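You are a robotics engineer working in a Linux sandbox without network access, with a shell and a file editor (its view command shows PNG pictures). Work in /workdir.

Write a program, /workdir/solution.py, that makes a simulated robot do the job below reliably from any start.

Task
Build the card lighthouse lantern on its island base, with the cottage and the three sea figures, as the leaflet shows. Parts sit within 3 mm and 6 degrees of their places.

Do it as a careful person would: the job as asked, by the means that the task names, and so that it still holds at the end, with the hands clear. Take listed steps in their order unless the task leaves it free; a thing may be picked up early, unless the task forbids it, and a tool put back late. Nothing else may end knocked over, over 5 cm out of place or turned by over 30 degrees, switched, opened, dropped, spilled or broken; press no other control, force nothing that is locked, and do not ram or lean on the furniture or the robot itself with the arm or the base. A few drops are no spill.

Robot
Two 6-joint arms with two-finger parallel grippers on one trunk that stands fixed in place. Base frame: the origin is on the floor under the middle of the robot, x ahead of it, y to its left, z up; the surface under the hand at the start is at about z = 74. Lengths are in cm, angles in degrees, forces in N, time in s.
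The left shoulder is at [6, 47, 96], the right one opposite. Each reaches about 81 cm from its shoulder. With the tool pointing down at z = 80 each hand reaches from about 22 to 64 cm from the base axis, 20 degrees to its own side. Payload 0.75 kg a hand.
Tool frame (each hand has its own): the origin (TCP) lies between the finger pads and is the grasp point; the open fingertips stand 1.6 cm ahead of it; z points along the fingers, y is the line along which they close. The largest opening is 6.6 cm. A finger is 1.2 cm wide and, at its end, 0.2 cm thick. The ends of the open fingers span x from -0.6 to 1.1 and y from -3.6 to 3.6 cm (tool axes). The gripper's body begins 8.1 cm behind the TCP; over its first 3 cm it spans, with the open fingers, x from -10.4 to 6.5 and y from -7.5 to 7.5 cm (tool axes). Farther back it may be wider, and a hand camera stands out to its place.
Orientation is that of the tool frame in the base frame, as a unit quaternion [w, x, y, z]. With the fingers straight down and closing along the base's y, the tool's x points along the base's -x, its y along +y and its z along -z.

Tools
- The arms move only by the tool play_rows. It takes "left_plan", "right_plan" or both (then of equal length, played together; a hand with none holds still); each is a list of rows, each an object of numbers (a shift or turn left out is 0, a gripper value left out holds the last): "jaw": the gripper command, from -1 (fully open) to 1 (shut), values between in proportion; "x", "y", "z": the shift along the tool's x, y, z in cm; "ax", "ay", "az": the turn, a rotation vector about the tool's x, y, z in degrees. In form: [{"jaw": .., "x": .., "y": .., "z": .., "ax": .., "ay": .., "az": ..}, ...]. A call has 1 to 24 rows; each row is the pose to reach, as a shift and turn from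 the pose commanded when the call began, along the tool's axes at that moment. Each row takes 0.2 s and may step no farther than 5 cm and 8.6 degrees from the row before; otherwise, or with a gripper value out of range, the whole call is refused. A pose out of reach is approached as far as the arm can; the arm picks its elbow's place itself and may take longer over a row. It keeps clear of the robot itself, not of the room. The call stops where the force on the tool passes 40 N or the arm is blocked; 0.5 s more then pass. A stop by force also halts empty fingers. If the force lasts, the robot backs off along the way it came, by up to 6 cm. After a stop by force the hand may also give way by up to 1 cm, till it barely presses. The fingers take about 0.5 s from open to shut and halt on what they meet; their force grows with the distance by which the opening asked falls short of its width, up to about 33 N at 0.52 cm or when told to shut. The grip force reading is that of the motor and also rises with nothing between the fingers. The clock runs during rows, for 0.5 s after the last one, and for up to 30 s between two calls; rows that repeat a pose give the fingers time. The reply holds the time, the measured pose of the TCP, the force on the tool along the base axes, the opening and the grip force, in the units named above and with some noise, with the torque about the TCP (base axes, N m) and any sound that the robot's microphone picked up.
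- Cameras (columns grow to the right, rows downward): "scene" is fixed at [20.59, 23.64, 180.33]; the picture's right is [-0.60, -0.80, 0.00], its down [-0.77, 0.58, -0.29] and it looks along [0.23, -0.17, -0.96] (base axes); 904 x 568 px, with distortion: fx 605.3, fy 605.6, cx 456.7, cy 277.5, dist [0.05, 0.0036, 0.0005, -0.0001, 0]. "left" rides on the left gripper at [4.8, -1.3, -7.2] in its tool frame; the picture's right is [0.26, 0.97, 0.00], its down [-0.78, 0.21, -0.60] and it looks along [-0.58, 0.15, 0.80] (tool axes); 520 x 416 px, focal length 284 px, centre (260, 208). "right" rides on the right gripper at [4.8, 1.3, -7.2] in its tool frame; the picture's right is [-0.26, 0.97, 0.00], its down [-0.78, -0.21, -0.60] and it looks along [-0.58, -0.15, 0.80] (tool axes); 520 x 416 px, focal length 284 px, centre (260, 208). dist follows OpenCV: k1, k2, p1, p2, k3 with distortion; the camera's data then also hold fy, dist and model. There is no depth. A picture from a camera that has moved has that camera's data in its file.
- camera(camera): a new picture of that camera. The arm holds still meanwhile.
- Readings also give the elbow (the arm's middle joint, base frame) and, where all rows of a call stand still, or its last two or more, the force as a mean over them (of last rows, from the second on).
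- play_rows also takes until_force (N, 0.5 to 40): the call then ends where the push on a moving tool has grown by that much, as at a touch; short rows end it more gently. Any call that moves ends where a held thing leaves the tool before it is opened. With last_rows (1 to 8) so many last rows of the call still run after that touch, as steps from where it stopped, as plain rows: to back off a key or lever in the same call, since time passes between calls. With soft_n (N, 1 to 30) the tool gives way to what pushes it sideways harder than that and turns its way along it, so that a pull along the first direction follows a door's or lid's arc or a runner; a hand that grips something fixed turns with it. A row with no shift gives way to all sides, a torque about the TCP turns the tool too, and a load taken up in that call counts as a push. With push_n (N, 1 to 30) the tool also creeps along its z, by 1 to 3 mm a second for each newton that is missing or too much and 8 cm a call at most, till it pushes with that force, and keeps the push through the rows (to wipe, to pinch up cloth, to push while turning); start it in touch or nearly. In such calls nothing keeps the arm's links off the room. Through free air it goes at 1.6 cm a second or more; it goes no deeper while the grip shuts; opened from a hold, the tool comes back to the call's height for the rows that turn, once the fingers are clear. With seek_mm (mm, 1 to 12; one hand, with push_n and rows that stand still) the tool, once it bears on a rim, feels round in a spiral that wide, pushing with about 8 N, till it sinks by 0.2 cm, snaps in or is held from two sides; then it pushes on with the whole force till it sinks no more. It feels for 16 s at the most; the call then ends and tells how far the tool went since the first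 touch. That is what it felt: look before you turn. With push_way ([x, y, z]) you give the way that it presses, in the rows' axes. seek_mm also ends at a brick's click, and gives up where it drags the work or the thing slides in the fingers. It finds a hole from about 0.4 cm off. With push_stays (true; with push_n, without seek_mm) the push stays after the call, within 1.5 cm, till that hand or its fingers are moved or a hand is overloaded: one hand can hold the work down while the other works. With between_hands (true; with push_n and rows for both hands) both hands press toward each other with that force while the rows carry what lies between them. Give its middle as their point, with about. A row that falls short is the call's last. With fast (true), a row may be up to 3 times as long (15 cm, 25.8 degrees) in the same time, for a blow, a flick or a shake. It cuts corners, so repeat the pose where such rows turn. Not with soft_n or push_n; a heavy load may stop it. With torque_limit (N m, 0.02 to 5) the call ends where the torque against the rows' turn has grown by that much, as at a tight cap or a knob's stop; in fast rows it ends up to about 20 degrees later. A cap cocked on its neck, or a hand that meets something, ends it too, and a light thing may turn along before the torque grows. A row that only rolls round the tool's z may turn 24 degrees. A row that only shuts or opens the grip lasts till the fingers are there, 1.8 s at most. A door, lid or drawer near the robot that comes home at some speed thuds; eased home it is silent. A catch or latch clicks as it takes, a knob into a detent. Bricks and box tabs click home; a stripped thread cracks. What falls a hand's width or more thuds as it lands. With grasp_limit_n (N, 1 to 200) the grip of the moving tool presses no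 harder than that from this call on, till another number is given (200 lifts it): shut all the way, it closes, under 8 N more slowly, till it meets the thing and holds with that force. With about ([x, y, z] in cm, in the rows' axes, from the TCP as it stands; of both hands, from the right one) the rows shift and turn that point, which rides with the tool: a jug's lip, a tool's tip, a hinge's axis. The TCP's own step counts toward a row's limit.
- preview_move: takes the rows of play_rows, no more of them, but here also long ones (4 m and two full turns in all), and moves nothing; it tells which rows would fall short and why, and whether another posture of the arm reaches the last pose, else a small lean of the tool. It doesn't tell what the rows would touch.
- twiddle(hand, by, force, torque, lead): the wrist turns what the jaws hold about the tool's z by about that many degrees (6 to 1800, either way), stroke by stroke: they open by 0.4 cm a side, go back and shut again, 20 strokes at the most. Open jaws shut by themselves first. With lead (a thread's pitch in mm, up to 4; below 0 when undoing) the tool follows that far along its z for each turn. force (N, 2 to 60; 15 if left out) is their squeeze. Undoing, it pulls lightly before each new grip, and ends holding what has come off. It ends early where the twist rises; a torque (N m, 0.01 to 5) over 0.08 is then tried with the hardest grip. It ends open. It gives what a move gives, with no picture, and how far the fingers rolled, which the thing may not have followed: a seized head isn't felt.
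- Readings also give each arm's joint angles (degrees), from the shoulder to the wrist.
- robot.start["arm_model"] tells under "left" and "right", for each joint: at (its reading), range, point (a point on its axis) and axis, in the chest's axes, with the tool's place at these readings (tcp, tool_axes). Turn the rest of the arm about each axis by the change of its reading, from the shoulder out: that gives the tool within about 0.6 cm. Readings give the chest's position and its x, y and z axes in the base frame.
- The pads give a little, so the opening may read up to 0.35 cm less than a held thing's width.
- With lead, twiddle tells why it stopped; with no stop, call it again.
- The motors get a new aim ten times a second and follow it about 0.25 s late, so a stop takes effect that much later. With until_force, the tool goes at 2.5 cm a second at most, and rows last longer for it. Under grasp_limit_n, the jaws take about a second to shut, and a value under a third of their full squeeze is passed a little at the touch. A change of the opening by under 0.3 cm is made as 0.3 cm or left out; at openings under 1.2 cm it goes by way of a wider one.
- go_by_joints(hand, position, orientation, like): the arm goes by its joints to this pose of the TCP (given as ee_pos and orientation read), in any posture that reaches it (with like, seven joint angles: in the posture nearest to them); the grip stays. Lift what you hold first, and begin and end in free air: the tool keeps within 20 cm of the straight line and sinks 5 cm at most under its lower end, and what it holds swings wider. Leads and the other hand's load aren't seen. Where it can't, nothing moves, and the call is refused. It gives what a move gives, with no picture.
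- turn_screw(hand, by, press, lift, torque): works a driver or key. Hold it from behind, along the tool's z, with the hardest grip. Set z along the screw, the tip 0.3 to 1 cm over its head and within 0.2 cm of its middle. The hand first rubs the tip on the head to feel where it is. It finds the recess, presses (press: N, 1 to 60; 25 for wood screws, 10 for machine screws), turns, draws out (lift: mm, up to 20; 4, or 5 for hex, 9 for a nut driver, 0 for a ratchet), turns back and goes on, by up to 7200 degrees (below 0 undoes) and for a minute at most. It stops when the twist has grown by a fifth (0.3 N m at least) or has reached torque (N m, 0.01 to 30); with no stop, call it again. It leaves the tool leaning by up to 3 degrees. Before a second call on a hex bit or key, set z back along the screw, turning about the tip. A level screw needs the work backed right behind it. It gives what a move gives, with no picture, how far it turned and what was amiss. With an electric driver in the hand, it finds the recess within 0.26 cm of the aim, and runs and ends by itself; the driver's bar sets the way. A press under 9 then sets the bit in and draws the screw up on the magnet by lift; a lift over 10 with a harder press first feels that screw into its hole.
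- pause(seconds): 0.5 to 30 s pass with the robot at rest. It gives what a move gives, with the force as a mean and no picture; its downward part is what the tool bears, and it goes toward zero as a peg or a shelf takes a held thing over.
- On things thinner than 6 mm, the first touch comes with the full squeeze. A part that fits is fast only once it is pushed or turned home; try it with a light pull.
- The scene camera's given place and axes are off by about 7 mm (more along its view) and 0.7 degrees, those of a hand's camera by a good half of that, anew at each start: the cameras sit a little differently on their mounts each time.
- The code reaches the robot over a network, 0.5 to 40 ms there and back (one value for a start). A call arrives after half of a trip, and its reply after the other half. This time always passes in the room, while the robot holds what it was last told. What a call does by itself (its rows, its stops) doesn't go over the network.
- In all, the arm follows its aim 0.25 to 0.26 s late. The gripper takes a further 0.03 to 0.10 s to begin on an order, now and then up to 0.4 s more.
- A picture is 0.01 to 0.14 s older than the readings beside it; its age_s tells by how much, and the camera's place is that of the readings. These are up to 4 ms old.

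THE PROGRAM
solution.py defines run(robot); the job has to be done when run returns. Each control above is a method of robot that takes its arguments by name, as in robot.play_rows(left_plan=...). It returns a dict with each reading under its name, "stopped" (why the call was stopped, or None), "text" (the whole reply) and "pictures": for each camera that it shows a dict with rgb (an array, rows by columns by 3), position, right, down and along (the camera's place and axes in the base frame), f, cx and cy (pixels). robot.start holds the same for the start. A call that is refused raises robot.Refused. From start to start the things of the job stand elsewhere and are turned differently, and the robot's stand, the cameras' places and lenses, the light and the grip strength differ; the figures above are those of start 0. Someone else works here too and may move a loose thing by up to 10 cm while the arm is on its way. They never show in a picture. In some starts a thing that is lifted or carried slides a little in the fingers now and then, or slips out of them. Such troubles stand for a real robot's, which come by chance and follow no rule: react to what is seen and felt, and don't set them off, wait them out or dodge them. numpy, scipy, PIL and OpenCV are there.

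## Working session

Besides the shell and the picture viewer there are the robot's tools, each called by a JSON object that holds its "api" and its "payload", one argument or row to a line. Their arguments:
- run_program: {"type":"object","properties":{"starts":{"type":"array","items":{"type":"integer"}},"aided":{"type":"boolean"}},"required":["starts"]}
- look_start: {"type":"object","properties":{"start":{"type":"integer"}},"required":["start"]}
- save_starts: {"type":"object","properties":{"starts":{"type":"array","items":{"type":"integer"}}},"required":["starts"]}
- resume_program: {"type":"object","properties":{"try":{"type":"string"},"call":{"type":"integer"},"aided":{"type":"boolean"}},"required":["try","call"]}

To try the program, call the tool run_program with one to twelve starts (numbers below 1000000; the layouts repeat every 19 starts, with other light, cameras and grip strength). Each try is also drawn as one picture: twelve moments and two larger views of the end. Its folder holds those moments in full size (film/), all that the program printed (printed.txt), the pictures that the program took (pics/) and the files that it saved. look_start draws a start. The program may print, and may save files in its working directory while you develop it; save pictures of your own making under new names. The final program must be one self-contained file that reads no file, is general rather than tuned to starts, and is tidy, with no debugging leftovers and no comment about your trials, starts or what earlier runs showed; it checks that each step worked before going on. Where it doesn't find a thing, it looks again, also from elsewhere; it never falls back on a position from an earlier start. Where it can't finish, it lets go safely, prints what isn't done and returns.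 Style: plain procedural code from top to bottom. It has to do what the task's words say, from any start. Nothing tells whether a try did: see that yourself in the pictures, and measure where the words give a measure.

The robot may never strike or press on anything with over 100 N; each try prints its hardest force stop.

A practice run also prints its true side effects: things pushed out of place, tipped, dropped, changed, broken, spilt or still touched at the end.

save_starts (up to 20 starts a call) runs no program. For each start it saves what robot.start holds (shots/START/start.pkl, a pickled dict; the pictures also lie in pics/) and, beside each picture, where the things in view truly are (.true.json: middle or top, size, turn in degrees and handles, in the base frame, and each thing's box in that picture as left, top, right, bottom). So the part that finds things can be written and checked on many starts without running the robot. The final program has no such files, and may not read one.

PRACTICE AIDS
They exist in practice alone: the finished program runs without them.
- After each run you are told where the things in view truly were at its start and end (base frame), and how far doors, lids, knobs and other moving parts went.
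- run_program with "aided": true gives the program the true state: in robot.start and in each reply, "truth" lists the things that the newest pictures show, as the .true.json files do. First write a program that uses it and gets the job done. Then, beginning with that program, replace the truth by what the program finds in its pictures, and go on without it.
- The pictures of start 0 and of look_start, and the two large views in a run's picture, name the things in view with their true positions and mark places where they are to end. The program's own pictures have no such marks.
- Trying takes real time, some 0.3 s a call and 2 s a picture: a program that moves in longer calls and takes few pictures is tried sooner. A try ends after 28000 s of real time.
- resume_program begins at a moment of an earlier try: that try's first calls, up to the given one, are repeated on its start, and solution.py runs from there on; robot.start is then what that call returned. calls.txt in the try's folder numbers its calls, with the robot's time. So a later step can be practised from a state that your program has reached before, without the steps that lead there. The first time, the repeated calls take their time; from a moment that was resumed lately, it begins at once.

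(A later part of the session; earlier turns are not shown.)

```bash
cd /workdir; cat dev/p7_work.py
```

```text
# ---------------------------------------------------------------- taking and leaving

def holding(hand):
    width = GRIPS[kind_of(hand['load'])][0]
    return max(width - .6, .035) < hand['opening'] < width + .3


def hover(hand, T, height):
    """The pose, so far out of a grip, from which the nimble joints alone bring the tool down to pose T."""
    q = posture_for(hand, T)
    return true_tool(hand, q + nimble_step(hand, q, height * way_out(T), apply(T, CONTACT)))


def approach(hand, name, grip):
    """Look at a part from close by and bring the open fingers round it. Returns the tool's pose on the part."""
    kind = kind_of(name)
    pieces, points = pieces_of(loose_opening(kind)), clutter(standing(name))
    hold = inv(things[name]['pose']) @ best_spin(hand, kind, things[name]['pose'], grip, pieces, points, 4)[1]
    T = things[name]['pose'] @ hold
    hand['failures'].append(T)
    way, focus = way_out(T), pose(CONTACT)
    wide = min(clearance(pose(h * way) @ T, pieces_of(WIDEST), points) for h in (0, 4)) > .7
    opening = WIDEST if wide else loose_opening(kind)
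    if opening < hand['opening']:
        set_jaws(hand, opening)
    travel(hand, posture_for(hand, pose(4 * way - 3 * T[:3, 2]) @ T))
    set_jaws(hand, opening)
    for attempt in range(3):
        view, planned = look(hand), T
        if not confirm([view], name):
            forget(name)
        review(view)
        T = things[name]['pose'] @ hold if name in things else pose()
        if world['leads'] or norm(gap(T, planned) / np.repeat([2, 12], 3)) > 1:
            hand['failures'].pop()
            give_up(f'things by the {kind} are not where they were')
        if attempt and norm(astray(hand, hover(hand, T, 2.6), focus)) < .5:
            break
        steer(hand, hover(hand, T, 2.6), focus, .2, way)
    tolerance = np.array((.2, .07, .2) if kind in CARDS else (.15, .12, .15))
    for height in (1.7, .8, 0, 0, 0):
        point = apply(hand['tool'], CONTACT)
        ease(hand, apply(T, CONTACT) + height * way - point, point)
        note('   descent', astray(hand, pose(height * way) @ T, focus))  #DBG
        if norm(astray(hand, T, focus) / tolerance) < 1:
            break
    return hold


def take(hand, name, grip):
    """Grip a part and lift it."""
    kind, hold = kind_of(name), approach(hand, name, grip)
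    miss = gap(inv(hand['tool']) @ things[name]['pose'] @ hold @ pose(CONTACT), pose(CONTACT))
    note('  grasp miss', miss, truth(name))  #DBG
    if norm(miss[:3]) > .6:
        give_up(f'the hand did not reach the {kind}')
    set_jaws(hand, 0, 200 if kind in CARDS else 10)
    hand.update(load=name, grip=pose(CONTACT + miss[:3] * (1, 0, 1), miss[3:] * Y) @ pose(-CONTACT) @ inv(hold))
    note('  gripped', name, hand['opening'])  #DBG
    if not holding(hand):
        doubt(name, .3, 5)
        let_go(hand)
        give_up(f'the {kind} was not gripped')
    if things[name].pop('racked', False):
        world['empty holders'].append((holder_of(kind), things[name]['pose'], None))
    believe(name, hand['tool'] @ hand['grip'], .02, .3)
    doubt_grip(hand)
    if not half_in(name):
        creep(hand, 3.5 * Z, foot(hand))
    hand['failures'].clear()


def foot(hand):
    return things[hand['load']]['pose'][:3, 3]


def neighbours(name, T):
    """The two parts of the model that are nearest to a pose."""
    built = [part for part, thing in things.items() if thing.get('seated') and part != name]
    return sorted((part for part in built if norm(middle(part) - T[:3, 3]) < 6.5),
                  key=lambda part: norm(middle(part) - T[:3, 3]))[:2]


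def insight(hand, tool, name, fixed):
    """How much a picture from this pose of a hand tells about a part's place against fixed things."""
    view, bodies = dict(hand['lens'], pose=tool @ hand['mount']), scenery(hand, tool)
    spread = np.zeros((6, 6))
    for names in ([name], fixed):
        points, _, normals, _ = outline(view, [b for b in bodies if b['name'] in names],
                                        [b for b in bodies if b['name'] not in names], 6, np.array([-2., 2.]))
        J = np.einsum('ni,nij->nj', normals, flow(view, points, things[name]['pose'][:3, 3]))
        spread += inv(J.T @ J + inv(spread_of(.5, 5)))
    return inv(spread + spread_of(.01, .2))


def post_watch(hand, name, T):
    """Bring the free hand's camera to where it best sees a part meet its place, the tool at pose T.

    Returns the hands that watch.
    """
    far, spot = other(hand), (T @ hand['grip'])[:3, 3]
    sweep = np.vstack([arm_points(hand, posture_for(hand, raised(T, h)), pieces_now(hand)) for h in (0, 4, 8)])
    fixed = ['island'] + neighbours(name, T @ hand['grip'])
    for distances, leans in (((17, 21, 26), (5, 20, 35)), ((26, 33), (20, 35, 50))):
        hand['tool'] = raised(T, 1)
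        things[name]['pose'] = hand['tool'] @ hand['grip']
        own, options = insight(hand, hand['tool'], name, fixed), []
        for cost, tool in vantages(far, spot + 1.5 * Z, distances, leans, sweep)[:40]:
            spread = inv(own + insight(far, tool, name, fixed))
            options.append((cost + 40 * np.sqrt(np.trace(spread[:3, :3]) + np.trace(spread[3:5, 3:5]) * .05 ** 2), tool))
        refresh()
        for cost, tool in sorted(options, key=lambda option: option[0])[:4]:
            path = route(far, posture_for(far, tool))
            note('  watch', cost, tool[:3, 3] - spot, path and len(path))  #DBG
            if path:
                drive(far, path)
                widen(far)
                return [hand, far]
    park(far)
    widen(far)
    return [hand, far]


def watch(eyes, name):
    """Look at a part, and at what it joins, with these hands."""
    views = [look(hand) for hand in eyes]
    for part in neighbours(name, things[name]['pose']):
        for view in views:
            sight(view, part)
    return confirm(views, name)


def check_load(eyes):
    """Make sure of how the part lies in the hand: it may have slid."""
    hand = eyes[0]
    for scale in (4, 8, 8):
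        if holding(hand) and watch(eyes, hand['load']):
            return
        doubt_grip(hand, scale)
    give_up(f"the {kind_of(hand['load'])} is not seen in the hand")


def check_support(eyes, name):
    """Make sure that the part which is to bear the held one is still there."""
    views = [look(hand) for hand in eyes]
    if not any(sight(view, name) for view in views) and any(vanished(view, name) for view in views):
        if confirm(views, name) is False:
            forget(name)
            give_up(f'the {name} has left its place')


def aim(hand, height):
    """The pose of the tool that has the held part so high over its place."""
    support, place = hand['target']
    return raised(things[support]['pose'] @ place @ inv(hand['grip']), height)


def miss(hand, height):
    """The way from the held part to so high over its place."""
    return (aim(hand, height) @ hand['grip'])[:3, 3] - foot(hand)


def stir(hand, level, rounds):
    """Circle waist and wrist about the held part's place, so that from a rim it slips down to a level."""
    J, centre, drift = leverage(hand, foot(hand))[:2, [0, 4]], hand['command'], np.zeros(2)
    for k in range(6 * rounds):
        drift = np.clip(drift + .3 * np.linalg.solve(J.T @ J + .002 * np.eye(2), J.T @ miss(hand, 0)[:2]), -.6, .6)
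        phase = np.radians(60 * k)
        waist, wrist = drift + (1 + k / 16) * np.array([.5 * np.sin(phase), -.8 * np.cos(phase)])
        glide(hand, centre + (waist, 0, 0, 0, wrist, 0))
        note('    stir', k, miss(hand, 0))  #DBG
        if foot(hand)[2] < level:
            break
    return foot(hand)[2] < level


def lower(hand, height, guided=True, rounds=2):
    """Lower the held part in short steps, straight at its place or on the shoulder's arc. Returns whether it got down."""
    while miss(hand, height)[2] < -.12:
        way = miss(hand, height)
        drop = way[2] / np.ceil(-way[2] / .9)
        level = foot(hand)[2] + drop + .13
        ease(hand, np.r_[way[:2], drop] if guided else drop * slant(hand, foot(hand)), foot(hand))
        note('  lowered' if guided else '  dipped', hand['load'], miss(hand, height))  #DBG
        if guided and miss(hand, height)[2] > -.25:
            break
        if foot(hand)[2] > level and not stir(hand, level, rounds):
            return False
    return True


def line_up(hand, gate, lead):
    """Ease the held part on to the arc along which the shoulder will lower it to a height, by a lead above that."""
    for _ in range(4):
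        arc = slant(hand, foot(hand))
        way = miss(hand, gate) + lead * arc
        note('  lining', hand['load'], way - way[2] * arc, way[2])  #DBG
        if norm(way - way[2] * arc) < .06 and abs(way[2]) < .25:
            break
        ease(hand, way, foot(hand))


def poise(eyes, place):
    """Hold the part over the mouth of its place, on the arc along which the shoulder will lower it there."""
    hand, kind = eyes[0], kind_of(eyes[0]['load'])
    tolerance = np.array((.045, .045, .22) if kind in CARDS else (.06, .06, .22))
    for _ in range(5):
        check_load(eyes)
        q = posture_for(hand, aim(hand, place['entry']))
        q[1] += place['lead'] / leverage(hand, foot(hand))[2, 1]
        if strain(q) == np.inf:
            give_up(f'the {kind} has turned in the hand')
        frame = pose(foot(hand))
        frame[:3, 2] = slant(hand, foot(hand))
        T, focus = true_tool(hand, q), inv(hand['tool']) @ frame
        note('  seen', hand['load'], astray(hand, T, focus), gap(T, hand['tool'])[3:], truth(hand['load']))  #DBG
        if norm(astray(hand, T, focus) / tolerance) < 1.3:
            return
        steer(hand, T, focus, tolerance)


def enter(eyes, place):
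    """Bring the held part into the mouth of its place."""
    hand = eyes[0]
    for _ in range(4):
        poise(eyes, place)
        for lead in np.arange(place['lead'], .4, -.8)[1:]:
            line_up(hand, place['entry'], lead)
        if lower(hand, max(place['entry'] - .35, 0), False, 4 if kind_of(hand['load']) in CARDS else 2):
            return
        ease(hand, miss(hand, place['entry'] + place['lead'] + .5)[2] * slant(hand, foot(hand)), foot(hand))
        doubt_grip(hand)
    give_up(f"the {kind_of(hand['load'])} does not go in")


def interlock(eyes):
    """Bring the notches of the held wall down over the gables. Raised far, it would draw them out."""
    hand = eyes[0]
    lower(hand, NOTCH + 1)
    for _ in range(4):
        watch(eyes, hand['load'])
        note('  straddling', miss(hand, NOTCH), truth(hand['load']))  #DBG
        if miss(hand, NOTCH)[2] > .3:
            break
        line_up(hand, NOTCH, .4)
        if lower(hand, NOTCH - .35, False, 1):
            break
        ease(hand, .4 * slant(hand, foot(hand)), foot(hand))
        doubt_grip(hand, 2)


def plumb(hand):
    """The tower's joints have play: draw the held part, and with it those below, on to the tower's axis."""
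    for _ in range(3):
        way = (apply(things['island']['pose'], (*SPIGOT, 0)) - foot(hand)) * (1, 1, 0)
        note('  plumb', hand['load'], way)  #DBG
        if norm(way) < .1:
            break
        ease(hand, way, foot(hand))
    for name in filter(seated, ROUND):
        doubt(name, (.06, .06, 0), 0)


def choose_place(hand, places):
    """The first of some places that the held part can be put in, with the tool's pose there and the drop left.

    If there is none, the part is set down as it is held.
    """
    kind = kind_of(hand['load'])
    pieces, points = pieces_of(loose_opening(kind)), clutter(standing())
    for place in places:
        options = [(*best_spin(hand, kind, raised(place['pose'], drop), inv(hand['grip']), pieces, points, place['clear'] - drop), drop)
                   for drop in place['drops']]
        cost, T, drop = min(options, key=lambda option: option[0] + .2 * option[2])
        if cost < np.inf:
            return place, T, drop
    put_down(hand)
    give_up(f'the {kind} was held askew')


def second_looks(eyes, name):
    """Look at a part as the hands stand, then from other places. Yields each time whether it has been seen."""
    seen = watch(eyes, name)
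    yield seen
    for hand in hands.values():
        for _, T in vantages(hand, middle(name), (19, 25), (30, 15, 45))[:1]:
            travel(hand, posture_for(hand, T))
            widen(hand)
            seen = watch([hand], name) or seen
            yield seen


def off_seat(name):
    """A part's pose in the frame of its seat."""
    return inv(seat_of(name)['pose']) @ things[name]['pose']


def half_in(name):
    """Whether a part is a wall that stands between the gables, where it may only go down."""
    return kind_of(name) == 'wall' and norm(off_seat(name)[:2, 3]) < 1 and off_seat(name)[2, 3] < NOTCH + 1


def verify(eyes, name, T, final=True):
    """Make sure that a part is to be seen about pose T and, if that is final, that it sits in its seat."""
    believe(name, T, .15, 3)
    for seen in second_looks(eyes, name):
        offset = off_seat(name)
        note('  left', name, seen, offset[:3, 3], angle(offset[:3, 2], Z), truth(name))  #DBG
        if seen and (not final or norm(offset[:3, 3]) < .28 and angle(offset[:3, 2], Z) < 5.5):
            things[name].update(seated=final, score=2)
            return
    things[name]['seated'] = False
    if not seen:
        forget(name)
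    give_up(f'the {kind_of(name)} is not where it was put')


def leave(hand, places):
    """Lower the held part into a place, let go and see whether it sits there."""
    name, (place, T, drop) = hand['load'], choose_place(hand, places)
    support, stacked = things[place['support']], name in ROUND and place['final']
    target = inv(support['pose']) @ raised(T, -drop) @ hand['grip']
    hand['target'] = place['support'], target
    if half_in(name):
        eyes = post_watch(hand, name, T)
    else:
        travel(hand, posture_for(hand, aim(hand, place['clear'] + .5)))
        doubt_grip(hand)
        eyes = post_watch(hand, name, T)
        come_in(hand, aim(hand, place['clear']))
        if place['support'] != 'island':
            check_support(eyes, place['support'])
        enter(eyes, place)
    if kind_of(name) == 'wall':
        interlock(eyes)
    lower(hand, drop)
    if watch(eyes, name) and miss(hand, drop)[2] < -.25:
        lower(hand, drop)
    if stacked:
        plumb(hand)
    note('  in', name, miss(hand, drop), hand['q'], truth(name))  #DBG
    let_go(hand)
    verify(eyes, name, support['pose'] @ target, place['final'])
    if stacked:
        pin(name, support['pose'] @ target, (.05, .05, .015), (.2, .2, 90))


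def put_down(hand):
    """Set the held part down on the mat just as it is held."""
    name, pieces, points = hand['load'], pieces_now(hand), clutter(standing())
    options = []
    for spot in free_spots(standing()):
        for yaw in range(0, 360, 30):
            T = pose(spot, yaw * Z) @ pose(-middle(name)) @ hand['tool']
            T = raised(T, MAT + .2 - (apply(T, pieces['points'])[:, 2] - pieces['margins']).min())
            options.append((awkwardness(hand, T, pieces, points, 4), T))
    cost, T = min(options, key=lambda option: option[0])
    if cost == np.inf:
        give_up(f'there is no room to put the {kind_of(name)} down')
    travel(hand, posture_for(hand, raised(T, 4)))
    come_in(hand, T)
    let_go(hand)
    forget(name)


def let_go(hand):
    name, hand['load'] = hand['load'], None
    set_jaws(hand, loose_opening(kind_of(name)))
    creep(hand, 4 * way_out(hand['tool']), apply(hand['tool'], CONTACT))
    widen(hand)
```

```bash
cd /workdir; cat dev/p9_run.py dev/p9_main.py dev/hooks.py dev/full.py; cat tmp/lg.sh tmp/sheet.py tmp/crop.py
```

```text
# ---------------------------------------------------------------- the job

def begin(robot):
    for state in (hands, things, world):
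        state.clear()
    unknowns = max(rows.stop for rows in ROWS.values())
    world.update({'robot': robot, 'spread': np.zeros((unknowns, unknowns)), 'empty holders': [], 'leads': []})
    for side in ('left', 'right'):
        shoulder = np.add(robot.start['arm_model'][side]['point'][1], robot.start['chest position'])
        signs = np.where([1, 0, 0, 1, 0, 1], -np.sign(shoulder[1]), 1)
        hands[side] = dict(side=side, shoulder=shoulder, signs=signs, error=np.zeros(18), load=None, jaw=-1., sag=SAG,
                           failures=[])
        world['spread'][ROWS[side], ROWS[side]] = np.diag(ARM_DOUBT ** 2)
    take_readings(robot.start)
    for side, hand in hands.items():
        view, outward = view_of(robot.start['pictures'][side]), np.sign(hand['shoulder'][1])
        mount = inv(hand['tool']) @ view['pose']
        hand.update(mount=mount, lens=view, mount_spread=spread_of(.35, .25), seen_at=hand['q'],
                    rest=posture(hand, pose((33, 33 * outward, 98)) @ leaning(-25 * outward, 10)))
        find_mount(hand, view)
    for hand in hands.values():
        glide(hand, hand['q'] + SAG)


def sort_cards():
    """Of two equal cards, take first the one that stands in the way of the other."""
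    for a, b in (STEPS[0:2], STEPS[2:4]):
        if middle(a)[1] > middle(b)[1]:
            first, second = things[a]['pose'], things[b]['pose']
            believe(a, second, .2, 1.5)
            believe(b, first, .2, 1.5)


def laden():
    return next((hand for hand in hands.values() if hand['load']), None)


def move(name, scene, early=None):
    """Take a part and put it in its seat, or in a resting place on its way there."""
    cost, hand, grip, place = plan(name, scene, early)
    note('PLAN', name, cost, hand['side'], angle(-Z, grip[:3, 2]), place['final'], place['pose'][:3, 3])  #DBG
    if cost == np.inf:
        give_up(f'the {kind_of(name)} cannot be reached')
    hand['place'] = place
    take(hand, name, grip)
    leave(hand, [place])


def make_room(turn):
    """Move out now any later part that the growing model would put out of reach."""
    for name in loose():
        if name != turn and kind_of(name) not in CARDS and not things[name].get('reachable'):
            things[name]['reachable'] = True
            scene = scene_before(name)
            cost = plan(name, scene)[0]
            note('  outlook', name, cost)  #DBG
            if cost > 5 and plan(name, scene, standing(name))[0] < cost - 1:
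                move(name, scene, standing(name))


def advance(name):
    """Do what is next for the part whose turn it is."""
    hand = laden()
    if hand:
        places = [hand['place']] * (hand['load'] == name or not hand['place']['final'])
        leave(hand, places + resting_places(hand['load'], standing()))
        return
    if world['leads'] or name not in things:
        survey()
    if name not in things:
        give_up(f'the {kind_of(name)} is not found')
    make_room(name)
    move(name, standing(name))


def recover():
    """After a setback, get both hands under control and up into free air."""
    for hand in hands.values():
        if hand['command'] is None:
            glide(hand, hand['q'] + SAG)
        name = hand['load']
        if name and not holding(hand):
            let_go(hand)
            doubt(name, .5, 8)
            if not confirm([look(hand), look(other(hand))], name):
                forget(name)
        for _ in range(2):
            if clearance(hand['tool'], pieces_now(hand), clutter(standing())) < 1.5:
                creep(hand, 3.5 * way_out(hand['tool']), apply(hand['tool'], CONTACT))


def take_stock():
    """Find the island and the parts."""
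    survey()
    for n in things: note('FOUND', n, middle(n), turn_of(things[n]['pose']), things[n]['score'], truth(n))  #DBG
    if set(missing()) & {'island', *STEPS[:4]}:
        give_up('not found: ' + ', '.join(missing()))
    pin('island', things['island']['pose'], .001, .001)
    sort_cards()


def succeeds(step, *arguments):
    try:
        step(*arguments)
    except (RuntimeError, world['robot'].Refused) as trouble:
        print('Setback:', trouble)
        note('TROUBLE', trouble)  #DBG
        return False
    return True


def undone():
    return [name for name in STEPS if not seated(name)]


def build():
    """Take the steps in their order, until all are done or one of them has failed too often."""
    tries = dict.fromkeys(STEPS, 0)
    while undone() and tries[undone()[0]] < 8:
        name = undone()[0]
        tries[name] += 1
        if not succeeds(advance, name):
            succeeds(recover)


def look_over():
    """See that cottage and tower still stand, by the parts that top them."""
    for name in ('roof', 'dome'):
        verify([], name, things[name]['pose'])


def run(robot):
    begin(robot)
    if succeeds(take_stock) or succeeds(recover) and succeeds(take_stock):
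        build()
        if not undone() and not succeeds(look_over):
            succeeds(recover)
            build()
    for hand in hands.values():
        if hand['load'] and not succeeds(put_down, hand):
            succeeds(let_go, hand)
        succeeds(park, hand)
    print('Not done: ' + ', '.join(undone()) if undone() else 'The lighthouse, the cottage and the figures are in place.')


import pickle as _pk, time as _tm, os as _os
_D = dict(n=0, t0=_tm.time(), t=0, truth={}, calls=0, log=None)
_NAME={'widest tower drum':'drum1','wide tower drum':'drum2','medium tower drum':'drum3','narrow tower drum':'drum4','narrowest tower drum':'drum5','tower gallery':'gallery','battery tea light':'light','lantern glazing':'glazing','lantern dome':'dome','cottage roof':'roof','cottage gable':'gable','cottage wall':'wall','whale figure':'whale','seahorse figure':'seahorse','boat figure':'boat'}
def _fmt(x):
    if isinstance(x, (float, np.floating)): return f'{x:.2f}'
    if isinstance(x, np.ndarray): return '[' + ' '.join(f'{v:.2f}' for v in x.ravel()) + ']'
    return str(x)
def note(*a):
    print(f"{_D['calls']}|{_D['t']:.0f}|{_tm.time()-_D['t0']:.0f}", *map(_fmt, a), file=_D['log'], flush=True)
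def state():
    return dict(hands={s: {k: (v.copy() if isinstance(v, np.ndarray) else v) for k, v in h.items() if k != 'lens'} for s, h in hands.items()},
                things={n: {k: v for k, v in t.items() if k != 'shape'} for n, t in things.items()},
                world=_pk.loads(_pk.dumps({k: v for k, v in world.items() if k != 'robot'})))
def keep(view):
    _D['n'] += 1
    note('PIC', _D['n'], view['hand']['side'], view['gain'])
    _pk.dump(dict(state(), image=view['image'].astype('u1'), side=view['hand']['side'], f=view['f'], centre=view['centre'], gain=view['gain'], truth=_D['truth']), open(f"s{_D['n']:03d}.pk", 'wb'))
def truth(name):
    c = [t for t in _D['truth'] or [] if _NAME.get(t['name']) == kind_of(name)]
    if not c or name not in things: return None
    t = min(c, key=lambda t: norm(middle(name) - t['centre']))
    return t['centre'], t['yaw'], t['tilt']
class _Spy:
    def __init__(self, robot): self.r = robot; self.start = robot.start; self.Refused = robot.Refused; _D['truth'] = robot.start.get('truth')
    def __getattr__(self, k):
        def call(**kw):
            r = getattr(self.r, k)(**kw); _D['calls'] += 1; _D['t'] = r.get('t', _D['t']); _D['truth'] = r.get('truth', _D['truth']); _D['last'] = r
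            if k == 'camera' and _D['n'] == 2: note('CAMKEYS', list(r), r['text'][:300])
            extra = [l for l in r['text'].split('\n') if any(w in l.lower() for w in ('sound', 'heard', 'short', 'left the', 'microphone'))]
            if extra: note('TEXT', extra)
            return r
        return call
_run = run
def run(robot):
    _D.update(log=open('log.txt', 'w'), t0=_tm.time(), n=0, calls=0)
    try:
        _run(_Spy(robot))
    finally:
        note('END'); _pk.dump(state(), open('end.pk', 'wb'))
# dev loader: whole program without hooks; restore() a saved state
import os,sys,pickle,json,time,glob
sys.path.insert(0,'/workdir/dev'); sys.path.insert(0,'/workdir/tmp')
import build
from zoom import pack,load
QUIET=[False]
def _fmt(x):
    if isinstance(x,(float,np.floating)): return f'{x:.2f}'
    if isinstance(x,np.ndarray): return '['+' '.join(f'{v:.2f}' for v in x.ravel())+']'
    return str(x)
def note(*a):
    if not QUIET[0]: print(*map(_fmt,a))
def keep(v): pass
def truth(n): return None
exec(compile(build.source(main=None,hooks=False),'sol','exec'))
np.set_printoptions(precision=2,suppress=True,linewidth=170)
def restore(f):
    d=load(f)
    for s,k in((hands,'hands'),(things,'things'),(world,'world')): s.clear(); s.update(d[k])
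    for n,t in things.items(): t['shape']=SHAPES[kind_of(n)]
    refresh()
    if 'image' in d:
        h=hands[d['side']]
        return dict(image=d['image'].astype('f4'),f=d['f'],centre=d['centre'],gain=d['gain'],hand=h,pose=h['tool']@h['mount'],truth=d['truth'])
def upright(im): return np.ascontiguousarray(im[::-1,::-1]) if im.shape[1]/im.shape[0]==1.25 else im
def overlay(view,movers,others,s=1.,box=None,reach=2.5):
    im=cv2.resize(view['image'][:,:,::-1].astype('u1'),None,fx=s,fy=s,interpolation=cv2.INTER_CUBIC)
    pts,n,off,g,w=edge_offsets(view,movers,others,reach,3)
    for p,o,gg in zip(project(view,pts)[0],off,g):
        col=(0,255,0) if gg>.3 and abs(o)<1.2 else (0,0,255)
        cv2.circle(im,tuple(int(v) for v in ((p+.5)*s-.5)*16),int(16*(.6+s/8)),col,-1,cv2.LINE_AA,4)
    if box is not None:
        if box is True:
            px=project(view,pts)[0]; box=(*(px.min(0)-12),*(px.max(0)+12)) if len(px) else (0,0,50,50)
        x0,y0,x1,y1=[max(0,int(v*s)) for v in box]; im=im[y0:y1,x0:x1]
    return np.ascontiguousarray(im[::-1,::-1]) if view['image'].shape[1]==520 else im
def show(view,names,s=1.,box=None):
    B=scenery(view['hand']); return overlay(view,[b for b in B if b['name'] in names],[b for b in B if b['name'] not in names],s,box)
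def render(view,bodies):
    h,w=view['image'].shape[:2]; out=[]
    for y in range(0,h,16):
        out.append(cast(view,np.stack(np.meshgrid(np.arange(w)*1.,np.arange(y,min(h,y+16))*1.),-1),bodies)[1])
    return upright(np.vstack(out)[:,:,::-1].astype('u1'))
def label(im,t): im=np.ascontiguousarray(im); cv2.putText(im,str(t),(3,14),0,.5,(0,255,255),1,cv2.LINE_AA); return im
def raw(f,s=1.):
    return label(cv2.resize(upright(load(f)['image'][:,:,::-1]),None,fx=s,fy=s,interpolation=cv2.INTER_AREA if s<1 else cv2.INTER_CUBIC),os.path.basename(f)[:-3]+' '+load(f)['side'][0])
def folder(a):
    r,_,s=a.partition('_'); return sorted(glob.glob(f'/workdir/runs/{int(r):03d}_start{s or "*"}'))[0]
#!/bin/bash
# lg.sh run_start [pattern-to-start] [exclude] [end pattern]
IFS=_ read r s <<< "$1"
f=$(ls -d /workdir/runs/$(printf %03d $r)_start${s:-*} | head -1)/log.txt
sed -n "/${2:-PLAN}/,/${4:-END}/{p;/${4:-END}/q}" $f | grep -v -E "${3:- sight | PIC |travel|identify|steer}" | cut -c1-170
import sys; sys.path.insert(0,'/workdir/dev')
from full import *
# sheet.py run scale n1 n2 ... (a-b ranges)
d=folder(sys.argv[1]); ns=[]
for a in sys.argv[3:]:
    ns+=list(range(int(a.split('-')[0]),int(a.split('-')[-1])+1))
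cv2.imwrite('/workdir/tmp/a.png',pack([raw(f'{d}/s{n:03d}.pk',float(sys.argv[2])) for n in ns if os.path.exists(f'{d}/s{n:03d}.pk')],1600))
import sys; sys.path.insert(0,'/workdir/dev')
from full import *
# crop.py run name half scale ns... : crops around a thing; scale<0 -> with overlay
d=folder(sys.argv[1]); ns=[]; name=sys.argv[2]; half=float(sys.argv[3]); W=int(sys.argv[4]); QUIET[0]=True
for a in sys.argv[5:]: ns+=list(range(int(a.split('-')[0]),int(a.split('-')[-1])+1))
ims=[]
for n in ns:
    v=restore(f'{d}/s{n:03d}.pk')
    P=middle(name) if name in things else apply(things['island']['pose'],eval(name))
    c,z=project(v,P); r=half*v['f']/z; s=abs(W)/2/r
    im=v['image'][:,:,::-1].astype('u1')
    M=np.array([[s,0,abs(W)/2-s*c[0]],[0,s,abs(W)/2-s*c[1]]]); out=cv2.warpAffine(im,M,(abs(W),abs(W)),flags=cv2.INTER_CUBIC)
    if W<0:
        sight(v,'island'); B=scenery(v['hand']); mv=[b for b in B if b['name'] and b['name']!='island']
        for b in mv:
            if norm(middle(b['name'])-P)<half*2:
                for p in outline(v,[b],[o for o in B if o is not b],2,np.array([-.3,.3]))[1]: cv2.circle(out,tuple(int(x) for x in M@[*p,1]),1,(0,255,0) if b['name']==name else (0,0,255),-1)
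    ims.append(label(out[::-1,::-1],f"{n} {v['hand']['side'][0]}"))
cv2.imwrite('/workdir/tmp/a.png',pack(ims,1600))
```

```bash
cd /workdir; grep -n -E "PIC|identify|FOUND" runs/026_start25/log.txt | head -90 | cut -c1-160
```

```text
5:5|5|3 PIC 1 left [0.90 0.92 0.95]
6:5|5|6   identify [45.25 4.50 76.70] False island 0.11 0
8:7|9|7 PIC 2 left [0.85 0.86 0.89]
9:7|9|11   identify [43.00 -1.25 76.70] False island 0.78 0
11:7|9|15   identify [35.75 31.75 76.70] False gallery 0.92 0.14
13:7|9|19   identify [36.25 19.75 76.70] False glazing 0.90 0.23
15:7|9|23   identify [26.75 17.75 76.70] False drum3 0.87 0.31
17:7|9|24   identify [29.25 4.50 76.70] False drum5 0.89 0.77
19:7|9|25   identify [52.25 11.50 76.70] False drum3 0.79 0.77
20:7|9|26   identify [47.75 31.00 76.70] False drum4 0.86 0.63
22:7|9|27   identify [47.25 25.50 76.70] False light 0.79 0
26:9|31|35 PIC 3 left [0.90 0.88 0.90]
33:9|31|39   identify [59.00 38.00 76.70] False roof 0.13 0.07
34:9|31|40   identify [60.50 41.75 76.70] False roof 0.10 0.01
35:9|31|43   identify [55.00 38.25 76.70] False roof 0.13 0.08
36:9|31|43   identify [34.75 36.25 76.70] False drum2 0.08 0.04
37:9|31|44   identify [58.75 37.50 76.70] False drum4 0.04 0.01
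39:11|42|48 PIC 4 left [0.91 0.89 0.90]
43:11|42|51   identify [57.00 52.50 76.70] False gallery 0.12 0.08
44:11|42|53   identify [55.75 45.25 76.70] False roof 0.16 0.04
45:11|42|56   identify [61.75 53.75 76.70] False roof 0.05 0.04
46:11|42|58   identify [59.00 38.75 76.70] False roof 0.17 0.10
47:11|42|61   identify [52.75 48.00 76.70] False roof 0.18 0.09
48:11|42|63   identify [49.00 49.50 76.70] False roof 0.16 0.07
49:11|42|66   identify [53.50 15.25 76.70] False drum1 0.89 0.47
51:11|42|67   identify [57.50 14.75 76.70] False drum1 0.90 0.77
52:11|42|69   identify [51.50 11.75 76.70] False drum1 0.89 0.78
53:11|42|70   identify [52.00 51.50 76.70] False drum4 0.04 0.03
54:11|42|71   identify [48.25 50.00 76.70] False drum4 0.04 0.02
55:11|42|71   identify [59.25 40.75 76.70] False drum4 0.07 0.03
56:11|42|72   identify [59.75 52.00 76.70] False drum4 0.04 0.04
57:11|42|73   identify [55.25 41.00 76.70] False drum4 0.02 0.02
58:11|42|74   identify [55.50 49.50 76.70] False drum4 0.06 0.05
61:14|68|83 PIC 5 right [1.10 1.08 1.13]
64:14|68|85   identify [56.25 -27.00 76.70] False gable 0.85 0
66:14|68|85   identify [59.75 -29.00 76.70] False gable 0.00 0
67:14|68|86   identify [54.75 -23.25 76.70] False gable 0.86 0
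68:14|68|86   identify [63.75 -29.50 76.70] False gable 0.00 0
69:14|68|87   identify [56.25 -31.00 76.70] False gable 0.86 0
70:14|68|87   identify [69.25 -31.25 76.70] False gable 0.00 0
71:14|68|88   identify [65.50 -31.25 76.70] False wall 0.01 0.00
72:14|68|88   identify [61.50 -30.00 76.70] False boat 0.04 0.00
73:14|68|90   identify [48.25 -28.00 76.70] False wall 0.91 0.24
75:14|68|90   identify [69.50 -31.75 76.70] False wall 0.00 0.00
76:14|68|91   identify [65.50 -31.25 76.70] False drum4 0.00 0.00
77:14|68|92   identify [61.50 -30.00 76.70] False drum4 0.00 0.00
78:14|68|92   identify [69.50 -31.75 76.70] False drum2 0.05 0.01
80:16|77|95 PIC 6 right [1.19 1.18 1.23]
83:16|77|99   identify [28.50 -20.25 76.70] False roof 0.85 0.09
85:16|77|101   identify [31.25 -13.75 76.70] False roof 0.74 0.00
86:16|77|104   identify [40.00 -25.50 76.70] False gallery 0.09 0.01
87:16|77|105   identify [28.25 -7.75 76.70] False dome 0.86 0.25
89:16|77|106   identify [40.50 -27.00 76.70] False gable 0.21 0
90:16|77|106   identify [62.00 -29.25 76.70] False gable 0.08 0
91:16|77|107   identify [40.00 -25.50 76.70] False whale 0.93 0
93:16|77|108   identify [32.50 -27.00 76.70] False boat 0.90 0.20
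95:16|77|109   identify [48.00 -32.50 76.70] False wall 0.46 0.35
96:16|77|109   identify [58.75 -30.00 76.70] False wall 0.16 0.06
97:16|77|110   identify [48.00 -32.75 76.70] False drum2 0.23 0.21
98:16|77|110   identify [58.75 -30.00 76.70] False drum2 0.17 0.00
100:18|96|117 PIC 7 right [1.01 0.98 1.02]
107:18|96|118   identify [55.25 -35.50 76.70] False gable 0.86 0
110:20|101|120 PIC 8 right [1.02 1.00 1.04]
115:20|101|121   identify [73.25 -29.25 76.70] False wall 0.00 0.00
116:20|101|121   identify [85.75 -26.50 76.70] False wall 0.00 0.00
117:20|101|121   identify [81.75 -27.00 76.70] False wall 0.00 0.00
118:20|101|122   identify [69.25 -29.50 76.70] False wall 0.00 0.00
119:20|101|122   identify [77.00 -27.75 76.70] False wall 0.00 0.00
120:20|101|122   identify [65.25 -29.75 76.70] False boat 0.00 0.00
121:20|101|122   identify [73.25 -29.25 76.70] False drum2 0.00 0.00
122:20|101|122   identify [85.75 -26.50 76.70] False drum2 0.00 0.00
123:20|101|122   identify [81.75 -27.00 76.70] False drum2 0.00 0.00
124:20|101|122   identify [77.00 -27.75 76.70] False drum2 0.00 0.00
125:20|101|123   identify [69.25 -29.50 76.70] False drum4 0.00 0.00
126:20|101|123   identify [65.25 -29.75 76.70] False drum2 0.00 0.00
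129:23|107|126 PIC 9 left [0.85 0.84 0.85]
134:23|107|127   identify [64.25 17.75 76.70] False drum4 0.52 0.00
135:23|107|128   identify [57.75 36.50 76.70] False drum4 0.14 0.11
136:23|107|128   identify [66.25 14.25 76.70] False drum4 0.54 0.00
137:23|107|129   identify [68.00 19.25 76.70] False drum4 0.52 0.00
138:23|107|143   identify [64.25 17.75 76.70] True drum4 0.56 0.40
139:23|107|148   identify [57.75 36.50 76.70] True drum2 0.35 0.28
140:23|107|158   identify [66.25 14.25 76.70] True drum4 0.55 0.45
141:23|107|169   identify [68.00 19.25 76.70] True drum4 0.57 0.44
143:25|139|179 PIC 10 left [0.86 0.84 0.86]
150:27|146|183 PIC 11 left [0.88 0.86 0.87]
157:27|146|185   identify [32.75 29.00 76.70] False drum4 0.09 0.03
158:27|146|197   identify [32.75 29.00 76.70] True drum4 0.49 0.40
160:29|162|203 PIC 12 left [0.95 0.94 0.96]
164:29|162|204   identify [61.50 51.00 76.70] False drum2 0.00 0.00
```

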